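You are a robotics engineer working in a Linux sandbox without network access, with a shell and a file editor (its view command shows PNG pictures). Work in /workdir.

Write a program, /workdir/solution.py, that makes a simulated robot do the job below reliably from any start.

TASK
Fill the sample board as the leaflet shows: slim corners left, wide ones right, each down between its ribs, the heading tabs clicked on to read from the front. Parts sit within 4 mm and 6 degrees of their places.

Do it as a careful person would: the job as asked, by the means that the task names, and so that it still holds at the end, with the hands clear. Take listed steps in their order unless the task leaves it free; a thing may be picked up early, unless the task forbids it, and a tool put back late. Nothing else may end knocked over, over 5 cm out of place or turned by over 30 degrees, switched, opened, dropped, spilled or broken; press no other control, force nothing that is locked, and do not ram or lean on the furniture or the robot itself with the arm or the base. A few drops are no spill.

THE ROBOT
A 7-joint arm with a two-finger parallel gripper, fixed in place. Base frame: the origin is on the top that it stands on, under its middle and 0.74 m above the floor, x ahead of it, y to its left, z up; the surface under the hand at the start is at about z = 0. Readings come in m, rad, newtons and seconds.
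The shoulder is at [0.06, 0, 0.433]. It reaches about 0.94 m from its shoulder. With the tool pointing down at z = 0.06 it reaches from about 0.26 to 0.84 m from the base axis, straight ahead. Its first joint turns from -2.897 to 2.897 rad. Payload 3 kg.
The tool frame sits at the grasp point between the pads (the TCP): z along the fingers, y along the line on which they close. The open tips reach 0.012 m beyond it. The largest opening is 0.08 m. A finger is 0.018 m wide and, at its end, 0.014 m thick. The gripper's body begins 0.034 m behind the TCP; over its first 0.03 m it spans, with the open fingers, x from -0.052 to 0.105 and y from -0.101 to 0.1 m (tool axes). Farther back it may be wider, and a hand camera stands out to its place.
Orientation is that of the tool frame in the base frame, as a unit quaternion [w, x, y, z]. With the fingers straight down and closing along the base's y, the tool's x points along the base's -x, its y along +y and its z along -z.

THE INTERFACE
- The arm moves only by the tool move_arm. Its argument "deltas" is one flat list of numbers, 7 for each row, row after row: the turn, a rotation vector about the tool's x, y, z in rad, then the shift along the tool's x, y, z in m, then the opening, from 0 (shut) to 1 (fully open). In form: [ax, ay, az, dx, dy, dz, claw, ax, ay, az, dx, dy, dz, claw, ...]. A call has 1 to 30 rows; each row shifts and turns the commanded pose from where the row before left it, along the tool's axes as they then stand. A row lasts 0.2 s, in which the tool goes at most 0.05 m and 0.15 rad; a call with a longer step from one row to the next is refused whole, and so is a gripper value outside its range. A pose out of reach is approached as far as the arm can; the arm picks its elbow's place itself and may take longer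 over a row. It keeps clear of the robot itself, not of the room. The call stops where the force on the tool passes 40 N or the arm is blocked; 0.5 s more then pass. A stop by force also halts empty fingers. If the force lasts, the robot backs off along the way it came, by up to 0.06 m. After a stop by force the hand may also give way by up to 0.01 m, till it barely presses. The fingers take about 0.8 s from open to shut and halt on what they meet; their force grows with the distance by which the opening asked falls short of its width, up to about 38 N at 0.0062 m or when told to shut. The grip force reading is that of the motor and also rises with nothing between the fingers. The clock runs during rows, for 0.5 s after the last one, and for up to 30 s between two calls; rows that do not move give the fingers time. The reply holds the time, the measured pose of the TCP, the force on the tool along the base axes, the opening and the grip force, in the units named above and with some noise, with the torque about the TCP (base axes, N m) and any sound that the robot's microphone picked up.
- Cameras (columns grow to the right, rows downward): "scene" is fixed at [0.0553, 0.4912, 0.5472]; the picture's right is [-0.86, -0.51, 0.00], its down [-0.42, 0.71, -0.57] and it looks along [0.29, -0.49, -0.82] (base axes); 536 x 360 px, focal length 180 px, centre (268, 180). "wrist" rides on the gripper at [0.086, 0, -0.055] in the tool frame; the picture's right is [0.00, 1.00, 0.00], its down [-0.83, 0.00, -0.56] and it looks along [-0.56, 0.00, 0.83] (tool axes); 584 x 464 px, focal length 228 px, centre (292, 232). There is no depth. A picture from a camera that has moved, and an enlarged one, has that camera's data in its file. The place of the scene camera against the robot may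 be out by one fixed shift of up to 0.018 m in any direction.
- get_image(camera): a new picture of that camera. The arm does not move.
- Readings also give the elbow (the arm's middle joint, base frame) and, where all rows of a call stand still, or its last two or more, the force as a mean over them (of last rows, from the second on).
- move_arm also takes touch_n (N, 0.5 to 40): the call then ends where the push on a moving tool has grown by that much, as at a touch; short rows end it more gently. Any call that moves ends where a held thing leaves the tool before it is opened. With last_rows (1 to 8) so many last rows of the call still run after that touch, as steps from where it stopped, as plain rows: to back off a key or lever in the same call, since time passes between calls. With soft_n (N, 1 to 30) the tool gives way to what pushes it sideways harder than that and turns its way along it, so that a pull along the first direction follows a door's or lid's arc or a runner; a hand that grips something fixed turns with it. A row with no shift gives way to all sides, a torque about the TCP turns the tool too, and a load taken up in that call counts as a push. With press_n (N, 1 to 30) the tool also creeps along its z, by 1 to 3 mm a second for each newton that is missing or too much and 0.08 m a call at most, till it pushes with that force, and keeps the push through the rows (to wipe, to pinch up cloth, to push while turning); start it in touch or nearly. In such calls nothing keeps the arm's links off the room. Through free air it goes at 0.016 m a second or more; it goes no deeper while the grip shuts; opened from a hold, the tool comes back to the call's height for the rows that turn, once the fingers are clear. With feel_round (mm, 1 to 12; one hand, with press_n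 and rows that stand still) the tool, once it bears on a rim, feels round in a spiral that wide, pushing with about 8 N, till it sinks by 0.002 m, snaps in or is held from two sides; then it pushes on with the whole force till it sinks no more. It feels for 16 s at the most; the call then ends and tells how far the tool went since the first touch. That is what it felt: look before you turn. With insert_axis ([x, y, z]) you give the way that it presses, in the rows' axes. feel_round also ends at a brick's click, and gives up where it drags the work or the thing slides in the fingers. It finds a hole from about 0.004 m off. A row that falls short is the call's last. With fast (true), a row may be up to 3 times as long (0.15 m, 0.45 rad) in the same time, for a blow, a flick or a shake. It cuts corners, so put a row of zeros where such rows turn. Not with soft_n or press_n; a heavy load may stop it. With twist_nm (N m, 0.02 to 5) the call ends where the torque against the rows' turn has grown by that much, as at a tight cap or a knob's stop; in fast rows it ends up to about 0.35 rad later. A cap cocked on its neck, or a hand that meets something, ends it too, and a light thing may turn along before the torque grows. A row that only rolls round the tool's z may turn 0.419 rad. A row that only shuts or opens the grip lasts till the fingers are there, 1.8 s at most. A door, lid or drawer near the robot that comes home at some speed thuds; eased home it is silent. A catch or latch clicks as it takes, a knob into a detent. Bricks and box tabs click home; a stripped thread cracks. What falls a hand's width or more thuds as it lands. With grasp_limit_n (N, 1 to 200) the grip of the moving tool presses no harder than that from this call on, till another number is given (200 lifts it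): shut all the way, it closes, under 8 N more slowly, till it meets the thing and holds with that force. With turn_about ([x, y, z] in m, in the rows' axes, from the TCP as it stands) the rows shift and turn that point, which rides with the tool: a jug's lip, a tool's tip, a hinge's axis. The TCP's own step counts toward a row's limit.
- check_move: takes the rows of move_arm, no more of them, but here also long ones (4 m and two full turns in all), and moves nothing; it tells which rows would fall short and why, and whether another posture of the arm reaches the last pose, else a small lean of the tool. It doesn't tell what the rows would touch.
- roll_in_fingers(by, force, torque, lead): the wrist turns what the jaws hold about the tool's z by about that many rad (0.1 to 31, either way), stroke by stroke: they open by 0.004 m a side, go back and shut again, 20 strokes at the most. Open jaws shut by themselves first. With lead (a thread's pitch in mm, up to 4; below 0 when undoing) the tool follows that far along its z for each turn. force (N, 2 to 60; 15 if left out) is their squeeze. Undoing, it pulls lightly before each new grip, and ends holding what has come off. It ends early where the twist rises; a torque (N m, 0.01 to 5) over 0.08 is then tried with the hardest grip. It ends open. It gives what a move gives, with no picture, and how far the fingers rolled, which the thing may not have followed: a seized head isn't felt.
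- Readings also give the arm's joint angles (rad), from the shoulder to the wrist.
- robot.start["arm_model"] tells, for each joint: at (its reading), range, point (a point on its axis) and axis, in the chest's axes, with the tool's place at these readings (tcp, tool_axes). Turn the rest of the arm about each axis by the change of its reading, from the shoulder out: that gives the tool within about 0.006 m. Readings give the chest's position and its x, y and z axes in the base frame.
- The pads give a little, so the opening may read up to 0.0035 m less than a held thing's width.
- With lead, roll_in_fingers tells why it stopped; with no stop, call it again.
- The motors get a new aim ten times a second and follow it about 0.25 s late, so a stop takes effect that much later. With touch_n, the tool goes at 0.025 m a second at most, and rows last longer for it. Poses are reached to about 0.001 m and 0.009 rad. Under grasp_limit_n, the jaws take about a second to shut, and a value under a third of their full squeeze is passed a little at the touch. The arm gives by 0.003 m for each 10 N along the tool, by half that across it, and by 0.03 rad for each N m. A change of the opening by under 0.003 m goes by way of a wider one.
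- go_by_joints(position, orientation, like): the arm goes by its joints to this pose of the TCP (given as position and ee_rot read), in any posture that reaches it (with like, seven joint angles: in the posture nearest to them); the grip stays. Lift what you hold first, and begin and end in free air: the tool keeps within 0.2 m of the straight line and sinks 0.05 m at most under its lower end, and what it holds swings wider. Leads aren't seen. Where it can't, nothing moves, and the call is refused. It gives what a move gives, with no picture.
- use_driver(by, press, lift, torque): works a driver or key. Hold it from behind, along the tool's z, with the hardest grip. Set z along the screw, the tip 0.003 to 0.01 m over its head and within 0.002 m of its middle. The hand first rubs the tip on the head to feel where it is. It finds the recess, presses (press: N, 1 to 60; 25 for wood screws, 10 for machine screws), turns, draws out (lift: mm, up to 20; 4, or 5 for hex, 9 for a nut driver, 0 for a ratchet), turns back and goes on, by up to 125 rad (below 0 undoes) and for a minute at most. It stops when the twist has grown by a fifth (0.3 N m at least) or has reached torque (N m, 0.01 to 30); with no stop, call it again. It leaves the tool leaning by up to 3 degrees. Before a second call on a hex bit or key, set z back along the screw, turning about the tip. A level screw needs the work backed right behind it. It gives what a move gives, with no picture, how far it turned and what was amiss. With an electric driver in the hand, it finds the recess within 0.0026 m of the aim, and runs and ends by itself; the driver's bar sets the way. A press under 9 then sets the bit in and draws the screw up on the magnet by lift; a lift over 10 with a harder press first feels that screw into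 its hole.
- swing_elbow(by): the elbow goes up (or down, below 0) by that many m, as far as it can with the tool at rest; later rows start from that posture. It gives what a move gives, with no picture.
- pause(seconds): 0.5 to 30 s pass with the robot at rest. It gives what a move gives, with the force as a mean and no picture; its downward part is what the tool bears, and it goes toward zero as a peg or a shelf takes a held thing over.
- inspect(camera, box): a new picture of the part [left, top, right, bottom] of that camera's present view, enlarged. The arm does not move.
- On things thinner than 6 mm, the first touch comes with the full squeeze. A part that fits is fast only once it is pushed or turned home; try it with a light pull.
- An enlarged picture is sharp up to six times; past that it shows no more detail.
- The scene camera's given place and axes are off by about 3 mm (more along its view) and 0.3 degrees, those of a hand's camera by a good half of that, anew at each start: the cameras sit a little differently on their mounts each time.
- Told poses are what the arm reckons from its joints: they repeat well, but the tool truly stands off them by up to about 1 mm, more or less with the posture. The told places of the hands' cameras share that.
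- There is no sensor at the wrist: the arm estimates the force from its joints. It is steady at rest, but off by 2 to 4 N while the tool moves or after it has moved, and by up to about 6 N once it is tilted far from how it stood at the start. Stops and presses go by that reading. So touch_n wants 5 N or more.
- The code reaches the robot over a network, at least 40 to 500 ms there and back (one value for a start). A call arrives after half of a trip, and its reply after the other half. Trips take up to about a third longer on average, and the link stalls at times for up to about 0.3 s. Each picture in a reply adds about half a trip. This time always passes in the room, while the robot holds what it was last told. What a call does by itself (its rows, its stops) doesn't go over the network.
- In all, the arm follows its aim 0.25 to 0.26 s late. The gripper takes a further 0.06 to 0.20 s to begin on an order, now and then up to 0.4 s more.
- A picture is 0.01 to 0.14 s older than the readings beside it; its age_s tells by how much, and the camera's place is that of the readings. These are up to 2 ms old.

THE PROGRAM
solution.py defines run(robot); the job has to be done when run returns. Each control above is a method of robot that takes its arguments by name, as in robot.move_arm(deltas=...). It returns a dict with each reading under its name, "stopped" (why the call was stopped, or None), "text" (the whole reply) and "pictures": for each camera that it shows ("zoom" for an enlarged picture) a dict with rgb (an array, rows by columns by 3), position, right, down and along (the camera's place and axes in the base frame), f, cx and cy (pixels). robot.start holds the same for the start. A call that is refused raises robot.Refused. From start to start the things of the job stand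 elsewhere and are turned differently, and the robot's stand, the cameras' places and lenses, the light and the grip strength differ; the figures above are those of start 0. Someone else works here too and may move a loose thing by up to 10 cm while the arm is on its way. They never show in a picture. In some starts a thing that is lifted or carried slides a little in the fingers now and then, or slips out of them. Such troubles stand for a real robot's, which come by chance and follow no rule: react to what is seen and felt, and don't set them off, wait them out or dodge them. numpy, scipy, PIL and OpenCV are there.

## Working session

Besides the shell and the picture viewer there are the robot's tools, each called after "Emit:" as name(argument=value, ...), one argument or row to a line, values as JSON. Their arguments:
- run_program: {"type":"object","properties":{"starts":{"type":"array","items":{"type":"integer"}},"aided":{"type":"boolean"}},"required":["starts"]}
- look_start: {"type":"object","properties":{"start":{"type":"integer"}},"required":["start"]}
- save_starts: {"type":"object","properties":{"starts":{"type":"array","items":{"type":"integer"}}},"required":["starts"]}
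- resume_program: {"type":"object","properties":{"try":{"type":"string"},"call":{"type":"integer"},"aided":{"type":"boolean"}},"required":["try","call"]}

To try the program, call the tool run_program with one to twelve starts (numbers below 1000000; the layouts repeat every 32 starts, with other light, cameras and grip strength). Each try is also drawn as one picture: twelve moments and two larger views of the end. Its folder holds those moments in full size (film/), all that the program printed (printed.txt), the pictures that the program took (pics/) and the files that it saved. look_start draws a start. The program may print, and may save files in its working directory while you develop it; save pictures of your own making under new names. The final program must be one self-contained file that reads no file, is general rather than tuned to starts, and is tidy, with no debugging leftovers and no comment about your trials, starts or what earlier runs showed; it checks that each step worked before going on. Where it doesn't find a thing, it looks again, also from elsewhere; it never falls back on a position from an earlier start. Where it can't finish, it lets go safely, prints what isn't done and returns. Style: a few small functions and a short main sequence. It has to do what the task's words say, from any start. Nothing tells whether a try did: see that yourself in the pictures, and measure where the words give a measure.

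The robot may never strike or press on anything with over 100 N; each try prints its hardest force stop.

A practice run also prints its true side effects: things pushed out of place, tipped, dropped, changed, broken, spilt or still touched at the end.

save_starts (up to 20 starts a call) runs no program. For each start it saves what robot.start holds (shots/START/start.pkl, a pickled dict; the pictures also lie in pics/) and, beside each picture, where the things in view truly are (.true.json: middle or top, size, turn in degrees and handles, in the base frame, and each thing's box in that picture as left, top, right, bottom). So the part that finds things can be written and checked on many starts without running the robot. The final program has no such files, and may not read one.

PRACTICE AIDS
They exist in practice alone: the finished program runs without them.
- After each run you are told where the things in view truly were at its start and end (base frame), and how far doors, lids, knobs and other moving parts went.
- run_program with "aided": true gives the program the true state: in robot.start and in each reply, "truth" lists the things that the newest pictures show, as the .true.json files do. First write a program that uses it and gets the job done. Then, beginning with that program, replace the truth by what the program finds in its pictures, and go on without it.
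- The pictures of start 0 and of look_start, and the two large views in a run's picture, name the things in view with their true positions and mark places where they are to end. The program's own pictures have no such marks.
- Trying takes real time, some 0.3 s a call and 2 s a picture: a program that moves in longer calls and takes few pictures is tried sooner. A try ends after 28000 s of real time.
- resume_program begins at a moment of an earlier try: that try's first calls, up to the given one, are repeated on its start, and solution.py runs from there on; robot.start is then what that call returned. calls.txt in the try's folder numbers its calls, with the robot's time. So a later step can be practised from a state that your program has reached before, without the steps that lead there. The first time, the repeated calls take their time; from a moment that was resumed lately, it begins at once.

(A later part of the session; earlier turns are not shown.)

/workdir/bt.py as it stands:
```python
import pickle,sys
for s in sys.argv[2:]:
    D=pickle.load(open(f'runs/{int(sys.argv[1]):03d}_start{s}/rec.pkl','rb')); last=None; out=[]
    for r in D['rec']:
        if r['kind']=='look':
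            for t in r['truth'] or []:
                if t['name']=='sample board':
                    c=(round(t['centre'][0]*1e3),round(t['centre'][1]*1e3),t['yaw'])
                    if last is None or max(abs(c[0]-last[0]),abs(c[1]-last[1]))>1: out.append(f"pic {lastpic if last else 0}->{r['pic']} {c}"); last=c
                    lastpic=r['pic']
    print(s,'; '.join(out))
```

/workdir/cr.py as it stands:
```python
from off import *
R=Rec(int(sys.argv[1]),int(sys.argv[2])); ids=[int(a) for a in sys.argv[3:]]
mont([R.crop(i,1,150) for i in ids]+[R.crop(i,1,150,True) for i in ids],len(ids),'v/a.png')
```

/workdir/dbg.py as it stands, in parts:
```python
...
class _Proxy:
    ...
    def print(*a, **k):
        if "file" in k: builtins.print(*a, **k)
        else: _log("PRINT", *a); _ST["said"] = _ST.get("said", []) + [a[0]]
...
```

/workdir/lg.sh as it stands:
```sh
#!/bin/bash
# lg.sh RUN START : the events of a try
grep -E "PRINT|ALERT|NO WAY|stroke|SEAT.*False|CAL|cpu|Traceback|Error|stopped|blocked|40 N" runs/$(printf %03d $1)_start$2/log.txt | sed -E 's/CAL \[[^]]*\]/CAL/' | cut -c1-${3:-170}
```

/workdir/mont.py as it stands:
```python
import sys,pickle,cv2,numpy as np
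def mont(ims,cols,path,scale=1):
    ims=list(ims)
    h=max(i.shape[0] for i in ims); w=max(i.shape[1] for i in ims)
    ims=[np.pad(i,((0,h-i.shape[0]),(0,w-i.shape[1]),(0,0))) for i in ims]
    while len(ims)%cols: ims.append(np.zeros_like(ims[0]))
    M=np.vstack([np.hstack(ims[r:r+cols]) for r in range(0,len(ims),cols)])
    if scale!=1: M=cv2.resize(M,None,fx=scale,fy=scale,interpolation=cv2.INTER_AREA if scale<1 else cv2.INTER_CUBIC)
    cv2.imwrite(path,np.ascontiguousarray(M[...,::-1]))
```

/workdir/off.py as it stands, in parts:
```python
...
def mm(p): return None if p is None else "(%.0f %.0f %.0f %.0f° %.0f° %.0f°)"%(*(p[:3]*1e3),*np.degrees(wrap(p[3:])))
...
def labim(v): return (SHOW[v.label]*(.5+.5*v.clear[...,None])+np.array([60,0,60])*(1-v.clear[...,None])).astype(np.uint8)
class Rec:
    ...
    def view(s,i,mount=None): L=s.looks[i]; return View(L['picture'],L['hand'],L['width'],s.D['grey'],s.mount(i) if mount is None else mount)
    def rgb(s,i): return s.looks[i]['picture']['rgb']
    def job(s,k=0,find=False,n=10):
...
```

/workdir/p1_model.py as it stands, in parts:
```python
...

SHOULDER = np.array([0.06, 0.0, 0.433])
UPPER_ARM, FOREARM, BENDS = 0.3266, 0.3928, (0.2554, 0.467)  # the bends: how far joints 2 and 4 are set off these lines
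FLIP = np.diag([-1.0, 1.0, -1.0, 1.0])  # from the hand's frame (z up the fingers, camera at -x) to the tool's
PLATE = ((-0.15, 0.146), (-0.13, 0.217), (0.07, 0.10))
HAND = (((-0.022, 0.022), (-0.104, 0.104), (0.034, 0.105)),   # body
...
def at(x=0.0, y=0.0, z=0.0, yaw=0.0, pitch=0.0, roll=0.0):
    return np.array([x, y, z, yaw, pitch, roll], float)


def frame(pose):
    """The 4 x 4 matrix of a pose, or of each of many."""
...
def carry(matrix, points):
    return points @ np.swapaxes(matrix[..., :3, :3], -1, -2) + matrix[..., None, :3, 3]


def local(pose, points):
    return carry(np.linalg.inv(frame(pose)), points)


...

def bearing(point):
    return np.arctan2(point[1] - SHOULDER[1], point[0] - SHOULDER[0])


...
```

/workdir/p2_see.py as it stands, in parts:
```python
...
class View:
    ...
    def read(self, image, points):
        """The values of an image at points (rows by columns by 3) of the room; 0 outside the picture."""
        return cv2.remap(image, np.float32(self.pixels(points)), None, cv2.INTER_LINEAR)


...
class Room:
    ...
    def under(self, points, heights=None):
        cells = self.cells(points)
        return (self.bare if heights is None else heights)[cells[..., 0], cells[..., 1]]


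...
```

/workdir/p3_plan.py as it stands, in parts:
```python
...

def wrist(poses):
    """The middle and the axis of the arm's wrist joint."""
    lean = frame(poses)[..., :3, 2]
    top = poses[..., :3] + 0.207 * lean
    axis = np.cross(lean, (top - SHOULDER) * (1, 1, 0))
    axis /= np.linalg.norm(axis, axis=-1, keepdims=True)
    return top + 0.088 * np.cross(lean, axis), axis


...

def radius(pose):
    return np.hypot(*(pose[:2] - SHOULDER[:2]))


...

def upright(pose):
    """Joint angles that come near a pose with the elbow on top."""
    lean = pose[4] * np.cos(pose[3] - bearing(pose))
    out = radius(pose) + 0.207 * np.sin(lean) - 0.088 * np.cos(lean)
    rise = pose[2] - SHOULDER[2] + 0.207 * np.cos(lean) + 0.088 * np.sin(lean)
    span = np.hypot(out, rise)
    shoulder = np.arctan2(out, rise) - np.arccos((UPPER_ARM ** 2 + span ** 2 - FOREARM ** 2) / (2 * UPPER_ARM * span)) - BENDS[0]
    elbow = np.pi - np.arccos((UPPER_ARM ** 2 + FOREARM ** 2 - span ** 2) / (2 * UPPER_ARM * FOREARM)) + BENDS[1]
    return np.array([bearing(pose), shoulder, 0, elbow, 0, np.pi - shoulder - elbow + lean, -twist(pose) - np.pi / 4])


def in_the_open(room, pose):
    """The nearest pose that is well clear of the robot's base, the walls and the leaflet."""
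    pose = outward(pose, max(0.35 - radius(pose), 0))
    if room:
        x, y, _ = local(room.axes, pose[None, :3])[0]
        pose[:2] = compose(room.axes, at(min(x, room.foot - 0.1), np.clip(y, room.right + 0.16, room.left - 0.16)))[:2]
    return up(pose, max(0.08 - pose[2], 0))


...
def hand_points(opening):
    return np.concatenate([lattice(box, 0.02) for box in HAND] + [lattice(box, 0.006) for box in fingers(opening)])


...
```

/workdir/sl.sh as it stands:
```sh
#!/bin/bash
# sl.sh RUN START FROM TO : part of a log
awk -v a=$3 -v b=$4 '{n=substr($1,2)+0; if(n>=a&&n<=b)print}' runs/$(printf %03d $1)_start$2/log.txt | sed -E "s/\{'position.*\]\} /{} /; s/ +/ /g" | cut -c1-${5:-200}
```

```bash
cd /workdir && grep -hE "robot's body|leant|would meet|joint . at" runs/017_start*/log.txt | grep -v "check:\|ALERT" | sed -E "s/\{'position.*\]\} //; s/out of reach, approached as far as the arm can//; s/ +/ /g" | cut -c1-190 | head -24; ./sl.sh 17 2 200 212 120 | grep -v "check"; ./sl.sh 17 10 283 284 150; ./sl.sh 17 2 60 73 150 | grep CHOOSE;  ./sl.sh 17 2 440 472 150 | grep CHOOSE; ./sl.sh 17 2 560 587 150 | grep CHOOSE; ./sl.sh 17 10 470 488 150 | grep CHOOSE; python - <<'EOF'
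from off import *
for s in (2,10): j=Rec(17,s).job(); print(s,j.room.right,j.room.left,mm(j.room.axes))
EOF
```

```text
[174] move_arm 3 [230.4, 51.3, 54.7] w65.5 F [-0.0, -0.0, -3.0] q4 3.02 side 58 t249 : row 3 (row 3: the arm would meet the robot's body; short by 0.008 m and 0.0 rad)
[292] move_arm 5 [268.2, -80.0, 68.8] w79.4 F [-0.0, -0.0, -1.0] q4 2.97 side -34 t389 stopped in row 5: the arm was blocked (forearm on something outside) the forearm leant on something, up
[492] move_arm 2 [191.5, 185.0, 49.0] w79.4 F [-1.0, -0.0, -1.0] q4 2.89 side -10 t647 : row 1 (row 1: the arm would meet the robot's body; short by 0.003 m and 0.0 rad)
[493] move_arm 2 [191.5, 184.8, 51.5] w79.4 F [-2.0, -0.0, -1.0] q4 2.90 side -9 t648 : row 1 (row 1: the arm would meet the robot's body; short by 0.005 m and 0.0 rad)
[73] move_arm 3 [307.9, 519.9, 80.1] w65.3 F [2.0, 0.0, -1.0] q4 2.27 side 215 t107 : row 1 (row 1: joint 6 at its end (1 is at the shoulder); short by 0.035 m and 0.017 rad)
[74] move_arm 2 {'touch_n': 8} [308.3, 519.8, 61.2] w65.3 F [2.0, -1.0, 0.0] q4 2.23 side 212 t109 : row 1 (row 1: joint 6 at its end (1 is at the shoulder); short by 0.012 m and 0.0 rad)
[209] move_arm 2 {'touch_n': 8} [292.0, -113.0, 18.1] w79.3 F [-1.0, 0.0, 2.0] q4 2.86 side 14 t306 the forearm leant on something, up to 27 N
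[210] move_arm 1 [291.7, -112.4, 17.8] w65.3 F [-1.0, 1.0, 1.0] q4 2.86 side 13 t307 the forearm leant on something, up to 35 N
[211] move_arm 3 [288.9, -113.6, 60.0] w65.3 F [0.0, 1.0, -1.0] q4 2.96 side 14 t309 the forearm leant on something, up to 23 N
[472] move_arm 2 {'touch_n': 8} [217.5, -18.3, 61.2] w79.3 F [2.0, -2.0, -2.0] q4 2.95 side -25 t698 : row 1 (row 1: the arm would meet the robot's body; short by 0.02 m and 0.035 rad)
[587] move_arm 3 [426.2, 392.5, 80.2] w65.3 F [1.0, 0.0, -0.0] q4 2.38 side 16 t856 : row 1 (row 1: joint 6 at its end (1 is at the shoulder); short by 0.034 m and 0.0 rad)
[588] move_arm 2 {'touch_n': 8} [426.0, 392.8, 75.3] w65.3 F [1.0, -1.0, -0.0] q4 2.37 side 18 t857 : row 1 (row 1: joint 6 at its end (1 is at the shoulder); short by 0.027 m and 0.0 rad)
[479] move_arm 6 [186.2, 51.7, 59.8] w66.6 F [1.0, 0.0, 1.0] q4 2.83 side 0 t682 : row 6 (row 6: the arm would meet the robot's body; short by 0.006 m and 0.0 rad)
[481] move_arm 2 {'touch_n': 8} [185.7, 50.3, 56.9] w66.6 F [1.0, -1.0, 1.0] q4 2.83 side 1 t683 : row 1 (row 1: the arm would meet the robot's body; short by 0.02 m and 0.035 rad)
[482] move_arm 1 [186.0, 50.5, 57.8] w66.6 F [1.0, 0.0, 1.0] q4 2.83 side 2 t684 : row 1 (row 1: the arm would meet the robot's body; short by 0.007 m and 0.0 rad)
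[200] go_by_joints 0 {} [409.7, 6.8, 260.6] w79.3 F [1.0, 0.0, 1.0] q4 2.52 side -0 t274 
[201] move_arm 2 [347.1, 6.3, 259.3] w79.3 F [0.0, -1.0, 0.0] q4 2.73 side -3 t275 
[202] FOUND slim red:=(0.1 0.1 0.8 0.7°); slim brown:=(1.4 0.4 -1.2 0.4°); slim gold:(311.7 -137.5 0.0 122.3°); slim whi
[204] CHOOSE slim gold corner at (311.7 -137.5 0.0 122.3°) grasp (33.0 6.0 18.0 -90.0°) w 0.066 to goal
[205] move_arm 2 [410.9, 7.5, 259.7] w79.3 F [-1.0, 0.0, 1.0] q4 2.52 side -2 t299 
[206] go_by_joints 0 {} [402.4, -67.6, 80.2] w79.3 F [0.0, -0.0, -1.0] q4 2.77 side -2 t301 
[207] move_arm 4 [287.8, -111.2, 60.7] w79.3 F [1.0, 0.0, 1.0] q4 2.97 side 10 t303 
[208] refit slim gold corner pic 40 score 0.96 moved (1.0 0.0 0.0 0.0°) err (0.8 -1.3 0.0 0.3°) true-goal None
[209] move_arm 2 {'touch_n': 8} [292.0, -113.0, 18.1] w79.3 F [-1.0, 0.0, 2.0] q4 2.86 side 14 t306 the forearm leant on
[209] ALERT the forearm leant on something, up to 27 N
[210] move_arm 1 [291.7, -112.4, 17.8] w65.3 F [-1.0, 1.0, 1.0] q4 2.86 side 13 t307 the forearm leant on something, up 
[210] ALERT the forearm leant on something, up to 35 N
[211] move_arm 3 [288.9, -113.6, 60.0] w65.3 F [0.0, 1.0, -1.0] q4 2.96 side 14 t309 the forearm leant on something, up 
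[211] ALERT the forearm leant on something, up to 23 N
[212] move_arm 4 [402.8, -66.5, 80.8] w65.3 F [-1.0, -0.0, -1.0] q4 2.77 side 2 t310 
[283] move_arm 2 [307.0, 263.7, 57.1] w79.4 F [-2.0, -0.0, -2.0] q4 2.70 side 3 t375 
[284] refit medium white corner pic 47 score 0.97 moved (0.0 0.0 1.0 0.6°) err (-0.7 -0.7 1.0 1.0°) true-goal (0.7 0.7 -0.0 -0.4°)
[60] CHOOSE slim brown corner at (328.0 687.0 0.0 128.3°) grasp (33.0 10.3 20.8 90.0° 46° 0°) w 0.066 to goal
[445] CHOOSE medium white corner at (223.5 530.5 0.0 96.5°) grasp (33.0 8.5 18.0 -90.0°) w 0.066 to goal
[466] CHOOSE medium black corner at (231.9 10.9 0.0 161.3°) grasp (5.4 33.0 20.9 -180.0° 32° 0°) w 0.066 to goal
[571] CHOOSE wide brown corner at (549.7 697.8 0.0 137.2°) grasp (33.0 14.1 20.9 90.0° 32° 0°) w 0.066 to (359.4 177.3 19.0 131.6°)
[475] CHOOSE wide red corner at (124.0 499.2 0.0 138.7°) grasp (33.0 2.2 20.1 -90.0° 17° 0°) w 0.066 to (217.9 166.0 19.0 139.3°)
2 -0.22725977447139123 0.7944466560037552 (0 0 0 0° 0° 0°)
10 -0.22828006194837058 0.7938328547800692 (0 0 0 0° 0° 0°)
```

```bash
cd /workdir && ls runs/017_start2/film | head -20; python - <<'EOF'
import cv2,numpy as np,glob,pickle
from mont import mont
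ims=[cv2.imread(f)[...,::-1] for f in ['shots/2/pics/000_scene.png']+sorted(glob.glob('runs/017_start2/film/*'))[1:4]]
print([i.shape for i in ims]); mont([cv2.resize(i,(640,430)) for i in ims],2,'v/a.png')
S=pickle.load(open('shots/2/start.pkl','rb'))
for j in S['arm_model']['joints'] if 'joints' in S['arm_model'] else []: print(j)
print({k:v for k,v in S['arm_model'].items() if k!='joints'})
EOF
```

```text
00_0s.png
01_86s.png
02_181s.png
03_297s.png
04_591s.png
05_910s.png
06_1321s.png
07_1863s.png
08_2588s.png
09_3022s.png
10_3560s.png
11_4101s.png
[(360, 536, 3), (400, 640, 3), (400, 640, 3), (400, 640, 3)]
{'at': [0.08919, -0.22724, 0.03822, 2.59042, 0.01239, 0.77877, 0.11781], 'range': [[-2.86234, 2.86234], [-1.72788, 1.72788], [-2.86234, 2.86234], [0.10472, 3.03687], [-2.86234, 2.86234], [-0.57596, 3.12414], [-3.64774, 2.07694]], 'point': [[0.06, 0.0, 0.0], [0.06, 0.0, 0.0], [-0.0109, -0.0063, 0.3079], [0.0688, 0.004, 0.3265], [0.3947, 0.0436, 0.111], [0.3947, 0.0436, 0.111], [0.4821, 0.0539, 0.0039]], 'axis': [[0.0, 0.0, 1.0], [-0.0891, 0.996, 0.0], [-0.2245, -0.0201, 0.9743], [-0.1262, 0.992, -0.0086], [0.6972, 0.0825, -0.7121], [-0.1174, 0.9931, 0.0001], [-0.0005, 0.0, -1.0]], 'slides': [False, False, False, False, False, False, False], 'tcp': [0.482, 0.0539, -0.0961], 'tool_axes': [[-1.0, 0.0001, 0.0005], [0.0001, 1.0, 0.0], [-0.0005, 0.0, -1.0]]}
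```

View /workdir/v/a.png

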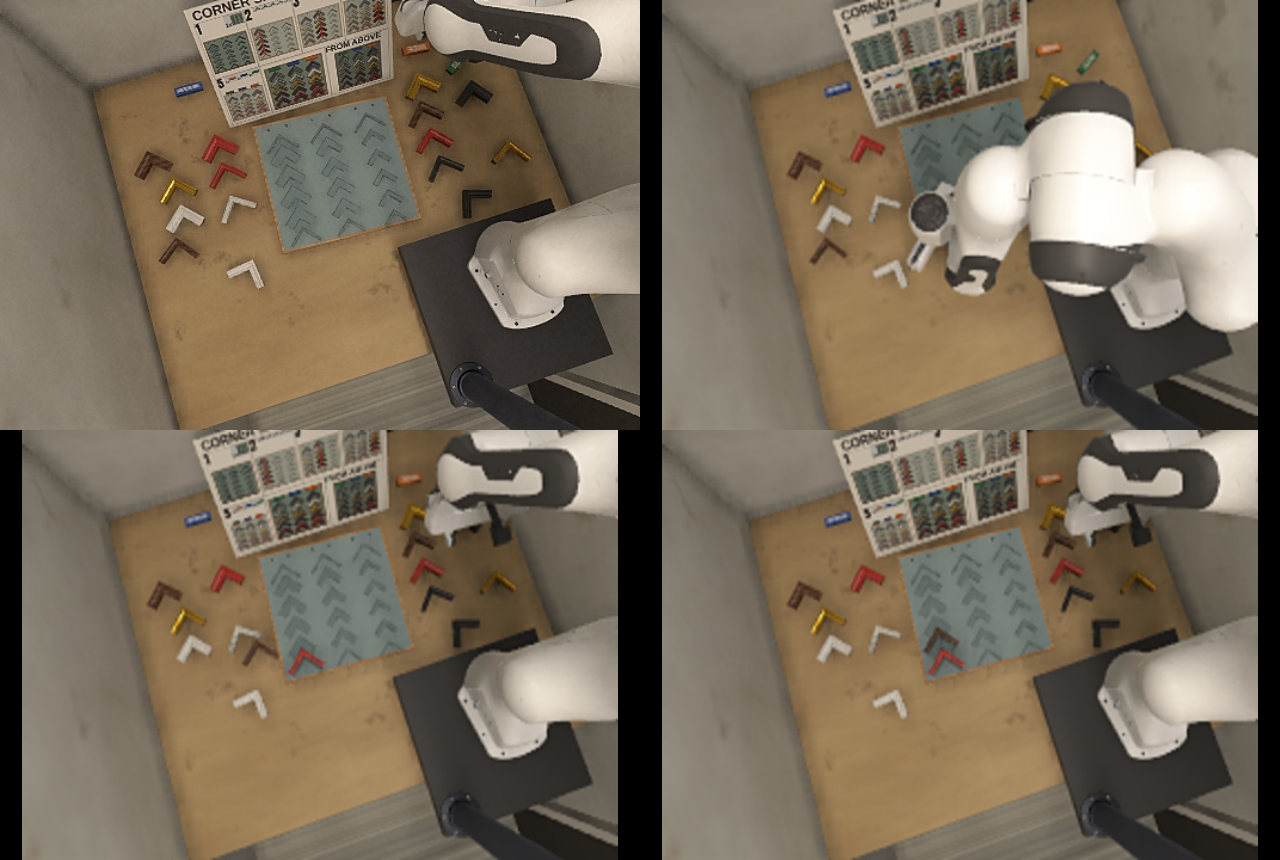

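```bash
cd /workdir
grep -E "refit wide brown|held  wide white|held  slim tab" runs/017_start2/log.txt runs/017_start5/log.txt | head -9 | cut -c1-210; ./sl.sh 17 2 712 722 150 | grep CHOOSE; n=$(grep -E "^\[722\] refit" runs/017_start2/log.txt | sed -E 's/.*pic ([0-9]+).*/\1/'); python - <<EOF
from off import *
R=Rec(17,2); mont([R.rgb($n),labim(R.view($n))],2,'v/a.png')
EOF
```

```text
runs/017_start2/log.txt:[579] refit wide brown corner pic 108 score 0.81 moved (0.0 0.5 0.0 -0.9°) err (0.6 -0.8 0.0 -0.6°) true-goal None
runs/017_start2/log.txt:[644] refit wide brown corner pic 119 score 0.46 moved (-3.2 0.3 0.0 2.3°) err (-2.4 -0.4 9.5 1.2° -25° -19°) true-goal None
runs/017_start2/log.txt:[655] refit wide brown corner pic 120 score 0.89 moved (2.5 0.8 0.0 -0.0°) err (0.4 -0.1 0.0 0.7°) true-goal None
runs/017_start2/log.txt:[661] refit wide brown corner pic 121 score 0.90 moved (0.0 -0.2 0.0 -0.3°) err (0.4 -0.3 0.0 0.5°) true-goal None
runs/017_start2/log.txt:[722] refit wide brown corner pic 132 score 0.28 moved (0.5 0.0 0.0 0.0°) err (2.4 0.6 3.0 -1.1° -28° -14°) true-goal None
runs/017_start2/log.txt:[778] refit wide brown corner pic 143 score 0.34 moved (0.3 -0.8 0.0 -0.9°) err (2.2 0.0 4.3 -1.7° -26° -14°) true-goal None
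runs/017_start2/log.txt:[834] refit wide brown corner pic 154 score 0.32 moved (0.2 -1.3 0.0 -0.9°) err (2.5 -0.2 4.5 -1.7° -26° -14°) true-goal None
runs/017_start2/log.txt:[890] refit wide brown corner pic 165 score 0.31 moved (0.2 -0.8 0.0 -0.6°) err (2.0 0.0 3.3 -1.7° -28° -14°) true-goal None
runs/017_start2/log.txt:[946] refit wide brown corner pic 176 score 0.31 moved (-1.0 -1.5 0.0 -1.4°) err (1.0 -0.9 3.5 -2.5° -27° -14°) true-goal None
[717] CHOOSE wide brown corner at (340.7 246.5 32.0 116.9° -8° -14°) grasp (33.0 11.0 18.0 90.0°) w 0.066 to (175.0 275.0 0.0 131.5°)
```

View /workdir/v/a.png

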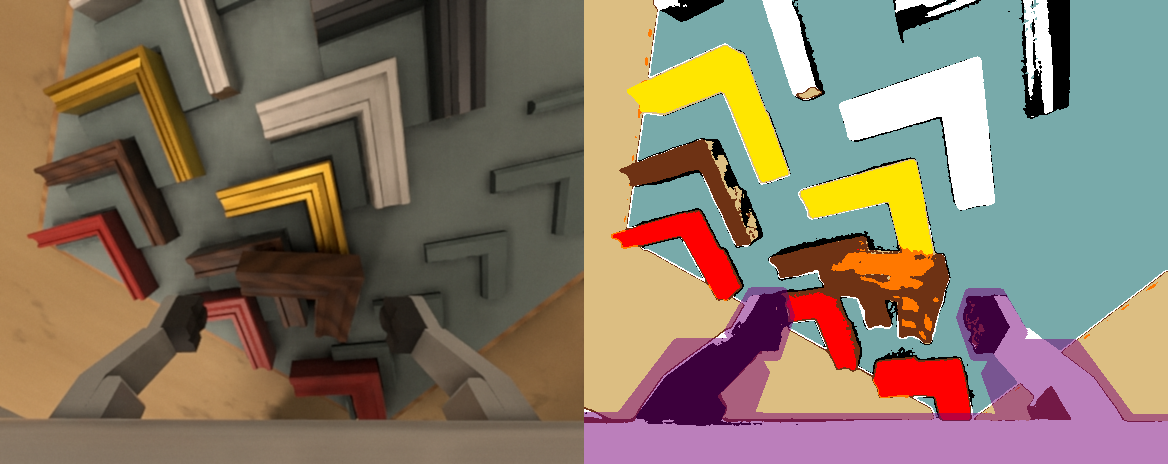

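```bash
cd /workdir && python - <<'EOF'
s=open('p1_model.py').read()
old=s[s.index('SHOULDER = '):s.index('FLIP = ')]
new='''SHOULDER = np.array([0.06, 0.0, 0.433])
UPPER_ARM, FOREARM, ELBOW_OFFSET, WRIST_OFFSET, HAND_LENGTH = 0.316, 0.384, 0.0825, 0.088, 0.207
JOINT_RANGE = np.array([(-2.8, 2.8), (-1.68, 1.68), (-2.8, 2.8), (0.4, 3.02), (-2.8, 2.8), (-0.5, 3.0), (-3.58, 2.02)])
'''
s=s.replace(old,new)
s=s.replace('''def bearing(point):''','''def dot(a, b):
    return (a * b).sum(-1, keepdims=True)


def angle(a, b, axis):
    """The turn about an axis from one direction to another."""
    return np.arctan2(dot(np.cross(a, b), axis), dot(a, b))


def bearing(point):''')
open('p1_model.py','w').write(s)
s=open('p3_plan.py').read()
old=s[s.index('def wrist(poses):'):s.index('def radius(pose)')]
s=s.replace(old,'')
old=s[s.index('def upright(pose):'):s.index('def in_the_open(')]
new='''@np.errstate(invalid="ignore")
def solve_arm(poses):
    """For each pose and each of many angles of the last joint: all joint angles, and balls round elbow and wrist."""
    x, y, z, tcp = np.moveaxis(frame(poses)[:, None, :3], -1, 0)
    q7 = np.arange(*JOINT_RANGE[6], 0.025)[:, None] + np.zeros_like(tcp[..., :1])
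    out = np.cos(q7) * x + np.sin(q7) * y
    wrist, axis6 = tcp + HAND_LENGTH * z - WRIST_OFFSET * out, np.cross(z, out)
    span = np.sqrt(dot(wrist - SHOULDER, wrist - SHOULDER))
    line, upper, fore = (wrist - SHOULDER) / span, np.hypot(UPPER_ARM, ELBOW_OFFSET), np.hypot(FOREARM, ELBOW_OFFSET)
    spread = np.arccos((fore ** 2 + span ** 2 - upper ** 2) / (2 * fore * span)) + np.arctan(ELBOW_OFFSET / FOREARM)
    q6 = np.arctan2(dot(line, out), -dot(line, z)) - np.arccos(np.cos(spread) / np.hypot(dot(line, out), dot(line, z)))
    axis5 = np.sin(q6) * out - np.cos(q6) * z
    axis4 = np.cross(line, axis5) / np.sin(spread)
    elbow = wrist - FOREARM * axis5 + ELBOW_OFFSET * np.cross(axis4, axis5)
    axis3 = (UPPER_ARM * (elbow - SHOULDER) - ELBOW_OFFSET * np.cross(axis4, elbow - SHOULDER)) / upper ** 2
    axis1 = np.array([0.0, 0.0, 1.0])
    axis2 = np.cross(axis1, axis3) * np.sign(dot(axis3[..., :2], line[..., :2]))
    axis2 /= np.sqrt(dot(axis2, axis2))
    joints = np.concatenate([angle((0, 1, 0), axis2, axis1), angle(axis1, axis3, axis2), angle(axis2, axis4, axis3),
                             angle(axis3, axis5, axis4), angle(axis4, axis6, axis5), q6, q7], -1)
    return joints, np.stack([elbow - 0.06 * axis4, elbow + 0.06 * axis4, wrist, wrist + 0.075 * axis6], -2)


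def postures(room, poses):
    """The least twisted joint angles for each pose that keep the arm off the walls; None if there are none."""
    joints, balls = solve_arm(poses)
    fits = ((joints >= JOINT_RANGE[:, 0]) & (joints <= JOINT_RANGE[:, 1])).all(-1) & (np.abs(joints[..., 4]) < 1.7)
    if room:
        skin = balls[fits][:, :, None] + 0.075 * carry(frame(room.axes), np.array([(1, 0, -0.6), (0, 1, -0.6), (0, -1, -0.6)]))
        fits[fits] = (skin[..., 2] > room.under(skin)).all((1, 2))
    strain = np.where(fits, joints[..., 2] ** 2 + 0.3 * joints[..., 4] ** 2, np.inf)
    return joints[np.arange(len(joints)), strain.argmin(1)] if fits.any(1).all() else None


'''
s=s.replace(old,new)
open('p3_plan.py','w').write(s)
EOF
cat > t11.py <<'EOF'
from off import *
d=np.radians
t=time.time(); print(postures(None,np.array([at(.482,.0539,.433-.0961)]*25))[0].round(3),time.time()-t)
room=Rec(17,2).job().room
def show(name,p,q4,side):
    J,B=solve_arm(p[None]); J,B=J[0],B[0]; E=B[:,:2].mean(1); b=bearing(p); sd=(E-SHOULDER)@[-np.sin(b),np.cos(b),0]
    k=np.nanargmin(np.abs(sd-side)+(np.abs(J[:,4])>1.7)); P=carry(frame(p),hand_points(.08)); lo,hi=np.transpose(PLATE)
    gap=np.linalg.norm(np.maximum(np.maximum(lo-P,P-hi),0),axis=1)
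    q=postures(room,p[None])
    print(name,'q',J[k].round(2),'(q4 %.2f)'%q4,'elbow-wall %.0f'%((B[k,:2,1].min()-room.right)*1e3),'plate gap %.0f'%(gap.min()*1e3),local(p,P[gap.argmin()][None]).round(3),'wrist',B[k,2].round(3),'\n      plan',None if q is None else q[0].round(2))
show('209 touch',at(.292,-.113,.018,d(32.3)),2.86,.014)
show('207 free ',at(.2878,-.1112,.0607,d(32.3)),2.97,.010)
show('211 touch',at(.2889,-.1136,.060,d(32.3)),2.96,.014)
show('472 body ',at(.2175,-.0183,.0612,d(161.3-180),d(32)),2.95,-.025)
show('479 body ',at(.1862,.0517,.0598,d(128.1-104.3),d(46)),2.83,0)
show('481 body ',at(.1857,.0503,.0569,d(128.1-104.3),d(46)),2.83,0)
show('492 body ',at(.1915,.185,.049,d(139.3-90),d(17)),2.89,-.01)
show('490 free ',at(.1915,.185,.040,d(139.3-90),d(17)),2.88,-.01)
show('488 free ',at(.1929,.1863,.0639,d(139.3-90),d(17)),2.92,-.01)
show('543 free ',at(.1758,.1634,.0497,d(4.2),d(17)),2.97,-.114)
show('544 free ',at(.1761,.163,.0778,d(4.2),d(17)),3.04,-.098)
show('426 free ',at(.2002,.0896,.0608,d(-6.4),d(32)),2.94,-.088)
show('428 free ',at(.202,.0908,.032,d(-6.4),d(32)),2.88,-.102)
show('73 j6    ',at(.3079,.5199,.080,d(218.3),d(46)),2.27,.215)
EOF
python t11.py; ./sl.sh 17 10 162 174 150 | grep CHOOSE;  ./sl.sh 17 10 284 288 150 | grep CHOOSE
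```

```text
[ 0.098 -0.228  0.029  2.591  0.009  0.778  0.12 ] 0.004664421081542969
209 touch q [-0.37  0.77 -0.1   2.86 -0.14 -0.5  -0.88] (q4 2.86) elbow-wall 64 plate gap 50 [[-0.112  0.018  0.058]] wrist [ 0.208 -0.086  0.225] 
      plan None
207 free  q [-0.38  0.58 -0.1   2.97 -0.13 -0.41 -0.91] (q4 2.97) elbow-wall 76 plate gap 46 [[-0.112  0.018  0.045]] wrist [ 0.205 -0.082  0.268] 
      plan [-0.32  0.59 -0.18  2.96 -0.25 -0.41 -0.81]
211 touch q [-0.35  0.58 -0.14  2.96 -0.2  -0.41 -0.86] (q4 2.96) elbow-wall 79 plate gap 48 [[-0.112  0.018  0.045]] wrist [ 0.205 -0.088  0.267] 
      plan [-0.32  0.59 -0.18  2.96 -0.25 -0.41 -0.81]
472 body  q [-0.26  0.48  0.09  2.94  0.15  0.28 -0.01] (q4 2.95) elbow-wall 119 plate gap 38 [[-0.022 -0.104  0.034]] wrist [ 0.251 -0.029  0.283] 
      plan [-0.32  0.48  0.11  2.94  0.04  0.27  0.07]
479 body  q [ 0.4  -2.75 -3.14  2.26 -0.03 -2.66 -3.18] (q4 2.83) elbow-wall 154 plate gap 7 [[-0.022  0.104  0.034]] wrist [0.38  0.133 0.14 ] 
      plan [ 0.41  0.55 -0.01  2.83 -0.01  0.56 -0.01]
481 body  q [ 0.38 -2.74  3.14  2.25 -0.05 -2.66 -3.21] (q4 2.83) elbow-wall 155 plate gap 6 [[-0.022  0.104  0.034]] wrist [0.38  0.13  0.138] 
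      plan [ 0.41  0.56 -0.01  2.83 -0.01  0.55 -0.01]
492 body  q [ 1.08 -2.87 -3.03  2.35  0.09 -2.37 -2.98] (q4 2.89) elbow-wall 184 plate gap 2 [[-0.011  0.058  0.018]] wrist [0.274 0.303 0.222] 
      plan [ 0.89  0.53  0.04  2.89 -0.01  0.01  0.07]
490 free  q [ 1.08 -2.86 -3.03  2.33  0.09 -2.35 -2.98] (q4 2.88) elbow-wall 182 plate gap 2 [[-0.022  0.047  0.034]] wrist [0.274 0.303 0.213] 
      plan [ 0.89  0.57  0.03  2.88 -0.01 -0.01  0.07]
488 free  q [0.89 0.46 0.04 2.92 0.03 0.06 0.04] (q4 2.92) elbow-wall 359 plate gap 2 [[-0.009  0.054  0.002]] wrist [0.181 0.166 0.288] 
      plan [ 0.88  0.46  0.04  2.92 -0.01  0.06  0.07]
543 free  q [ 0.33  0.64  0.48  2.97  0.51 -0.19  0.19] (q4 2.97) elbow-wall 299 plate gap 7 [[-0.038  0.018  0.045]] wrist [0.155 0.145 0.273] 
      plan [ 0.44  0.61  0.18  2.98 -0.25 -0.19  0.77]
544 free  q [ 0.29  0.47  0.48  3.04  0.29 -0.1   0.39] (q4 3.04) elbow-wall 280 plate gap 14 [[-0.009  0.054 -0.012]] wrist [0.161 0.128 0.3  ] 
      plan [ 0.36  0.47  0.17  3.02 -0.58 -0.09  1.02]
426 free  q [0.05 0.51 0.31 2.94 0.41 0.24 0.04] (q4 2.94) elbow-wall 207 plate gap 37 [[-0.009 -0.054 -0.012]] wrist [0.235 0.082 0.283] 
      plan [-0.11  0.53  0.34  2.95  0.05  0.21  0.29]
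428 free  q [0.07 0.65 0.28 2.87 0.42 0.16 0.02] (q4 2.88) elbow-wall 211 plate gap 18 [[-0.075 -0.018  0.045]] wrist [0.237 0.085 0.254] 
      plan [-0.07  0.67  0.27  2.89 -0.04  0.14  0.34]
73 j6     q [ 2.04  1.19 -0.77  2.26  0.03 -0.57 -2.01] (q4 2.27) elbow-wall 529 plate gap 184 [[0.045 0.045 0.234]] wrist [0.22  0.349 0.197] 
      plan None
[166] CHOOSE slim black corner at (256.2 29.1 0.0 131.5°) grasp (33.0 4.2 20.1 -90.0° 17° 0°) w 0.066 to goal
[286] CHOOSE medium black corner at (241.3 -83.0 0.0 138.7°) grasp (7.0 33.0 19.9 -0.0° -14° 0°) w 0.066 to goal
```

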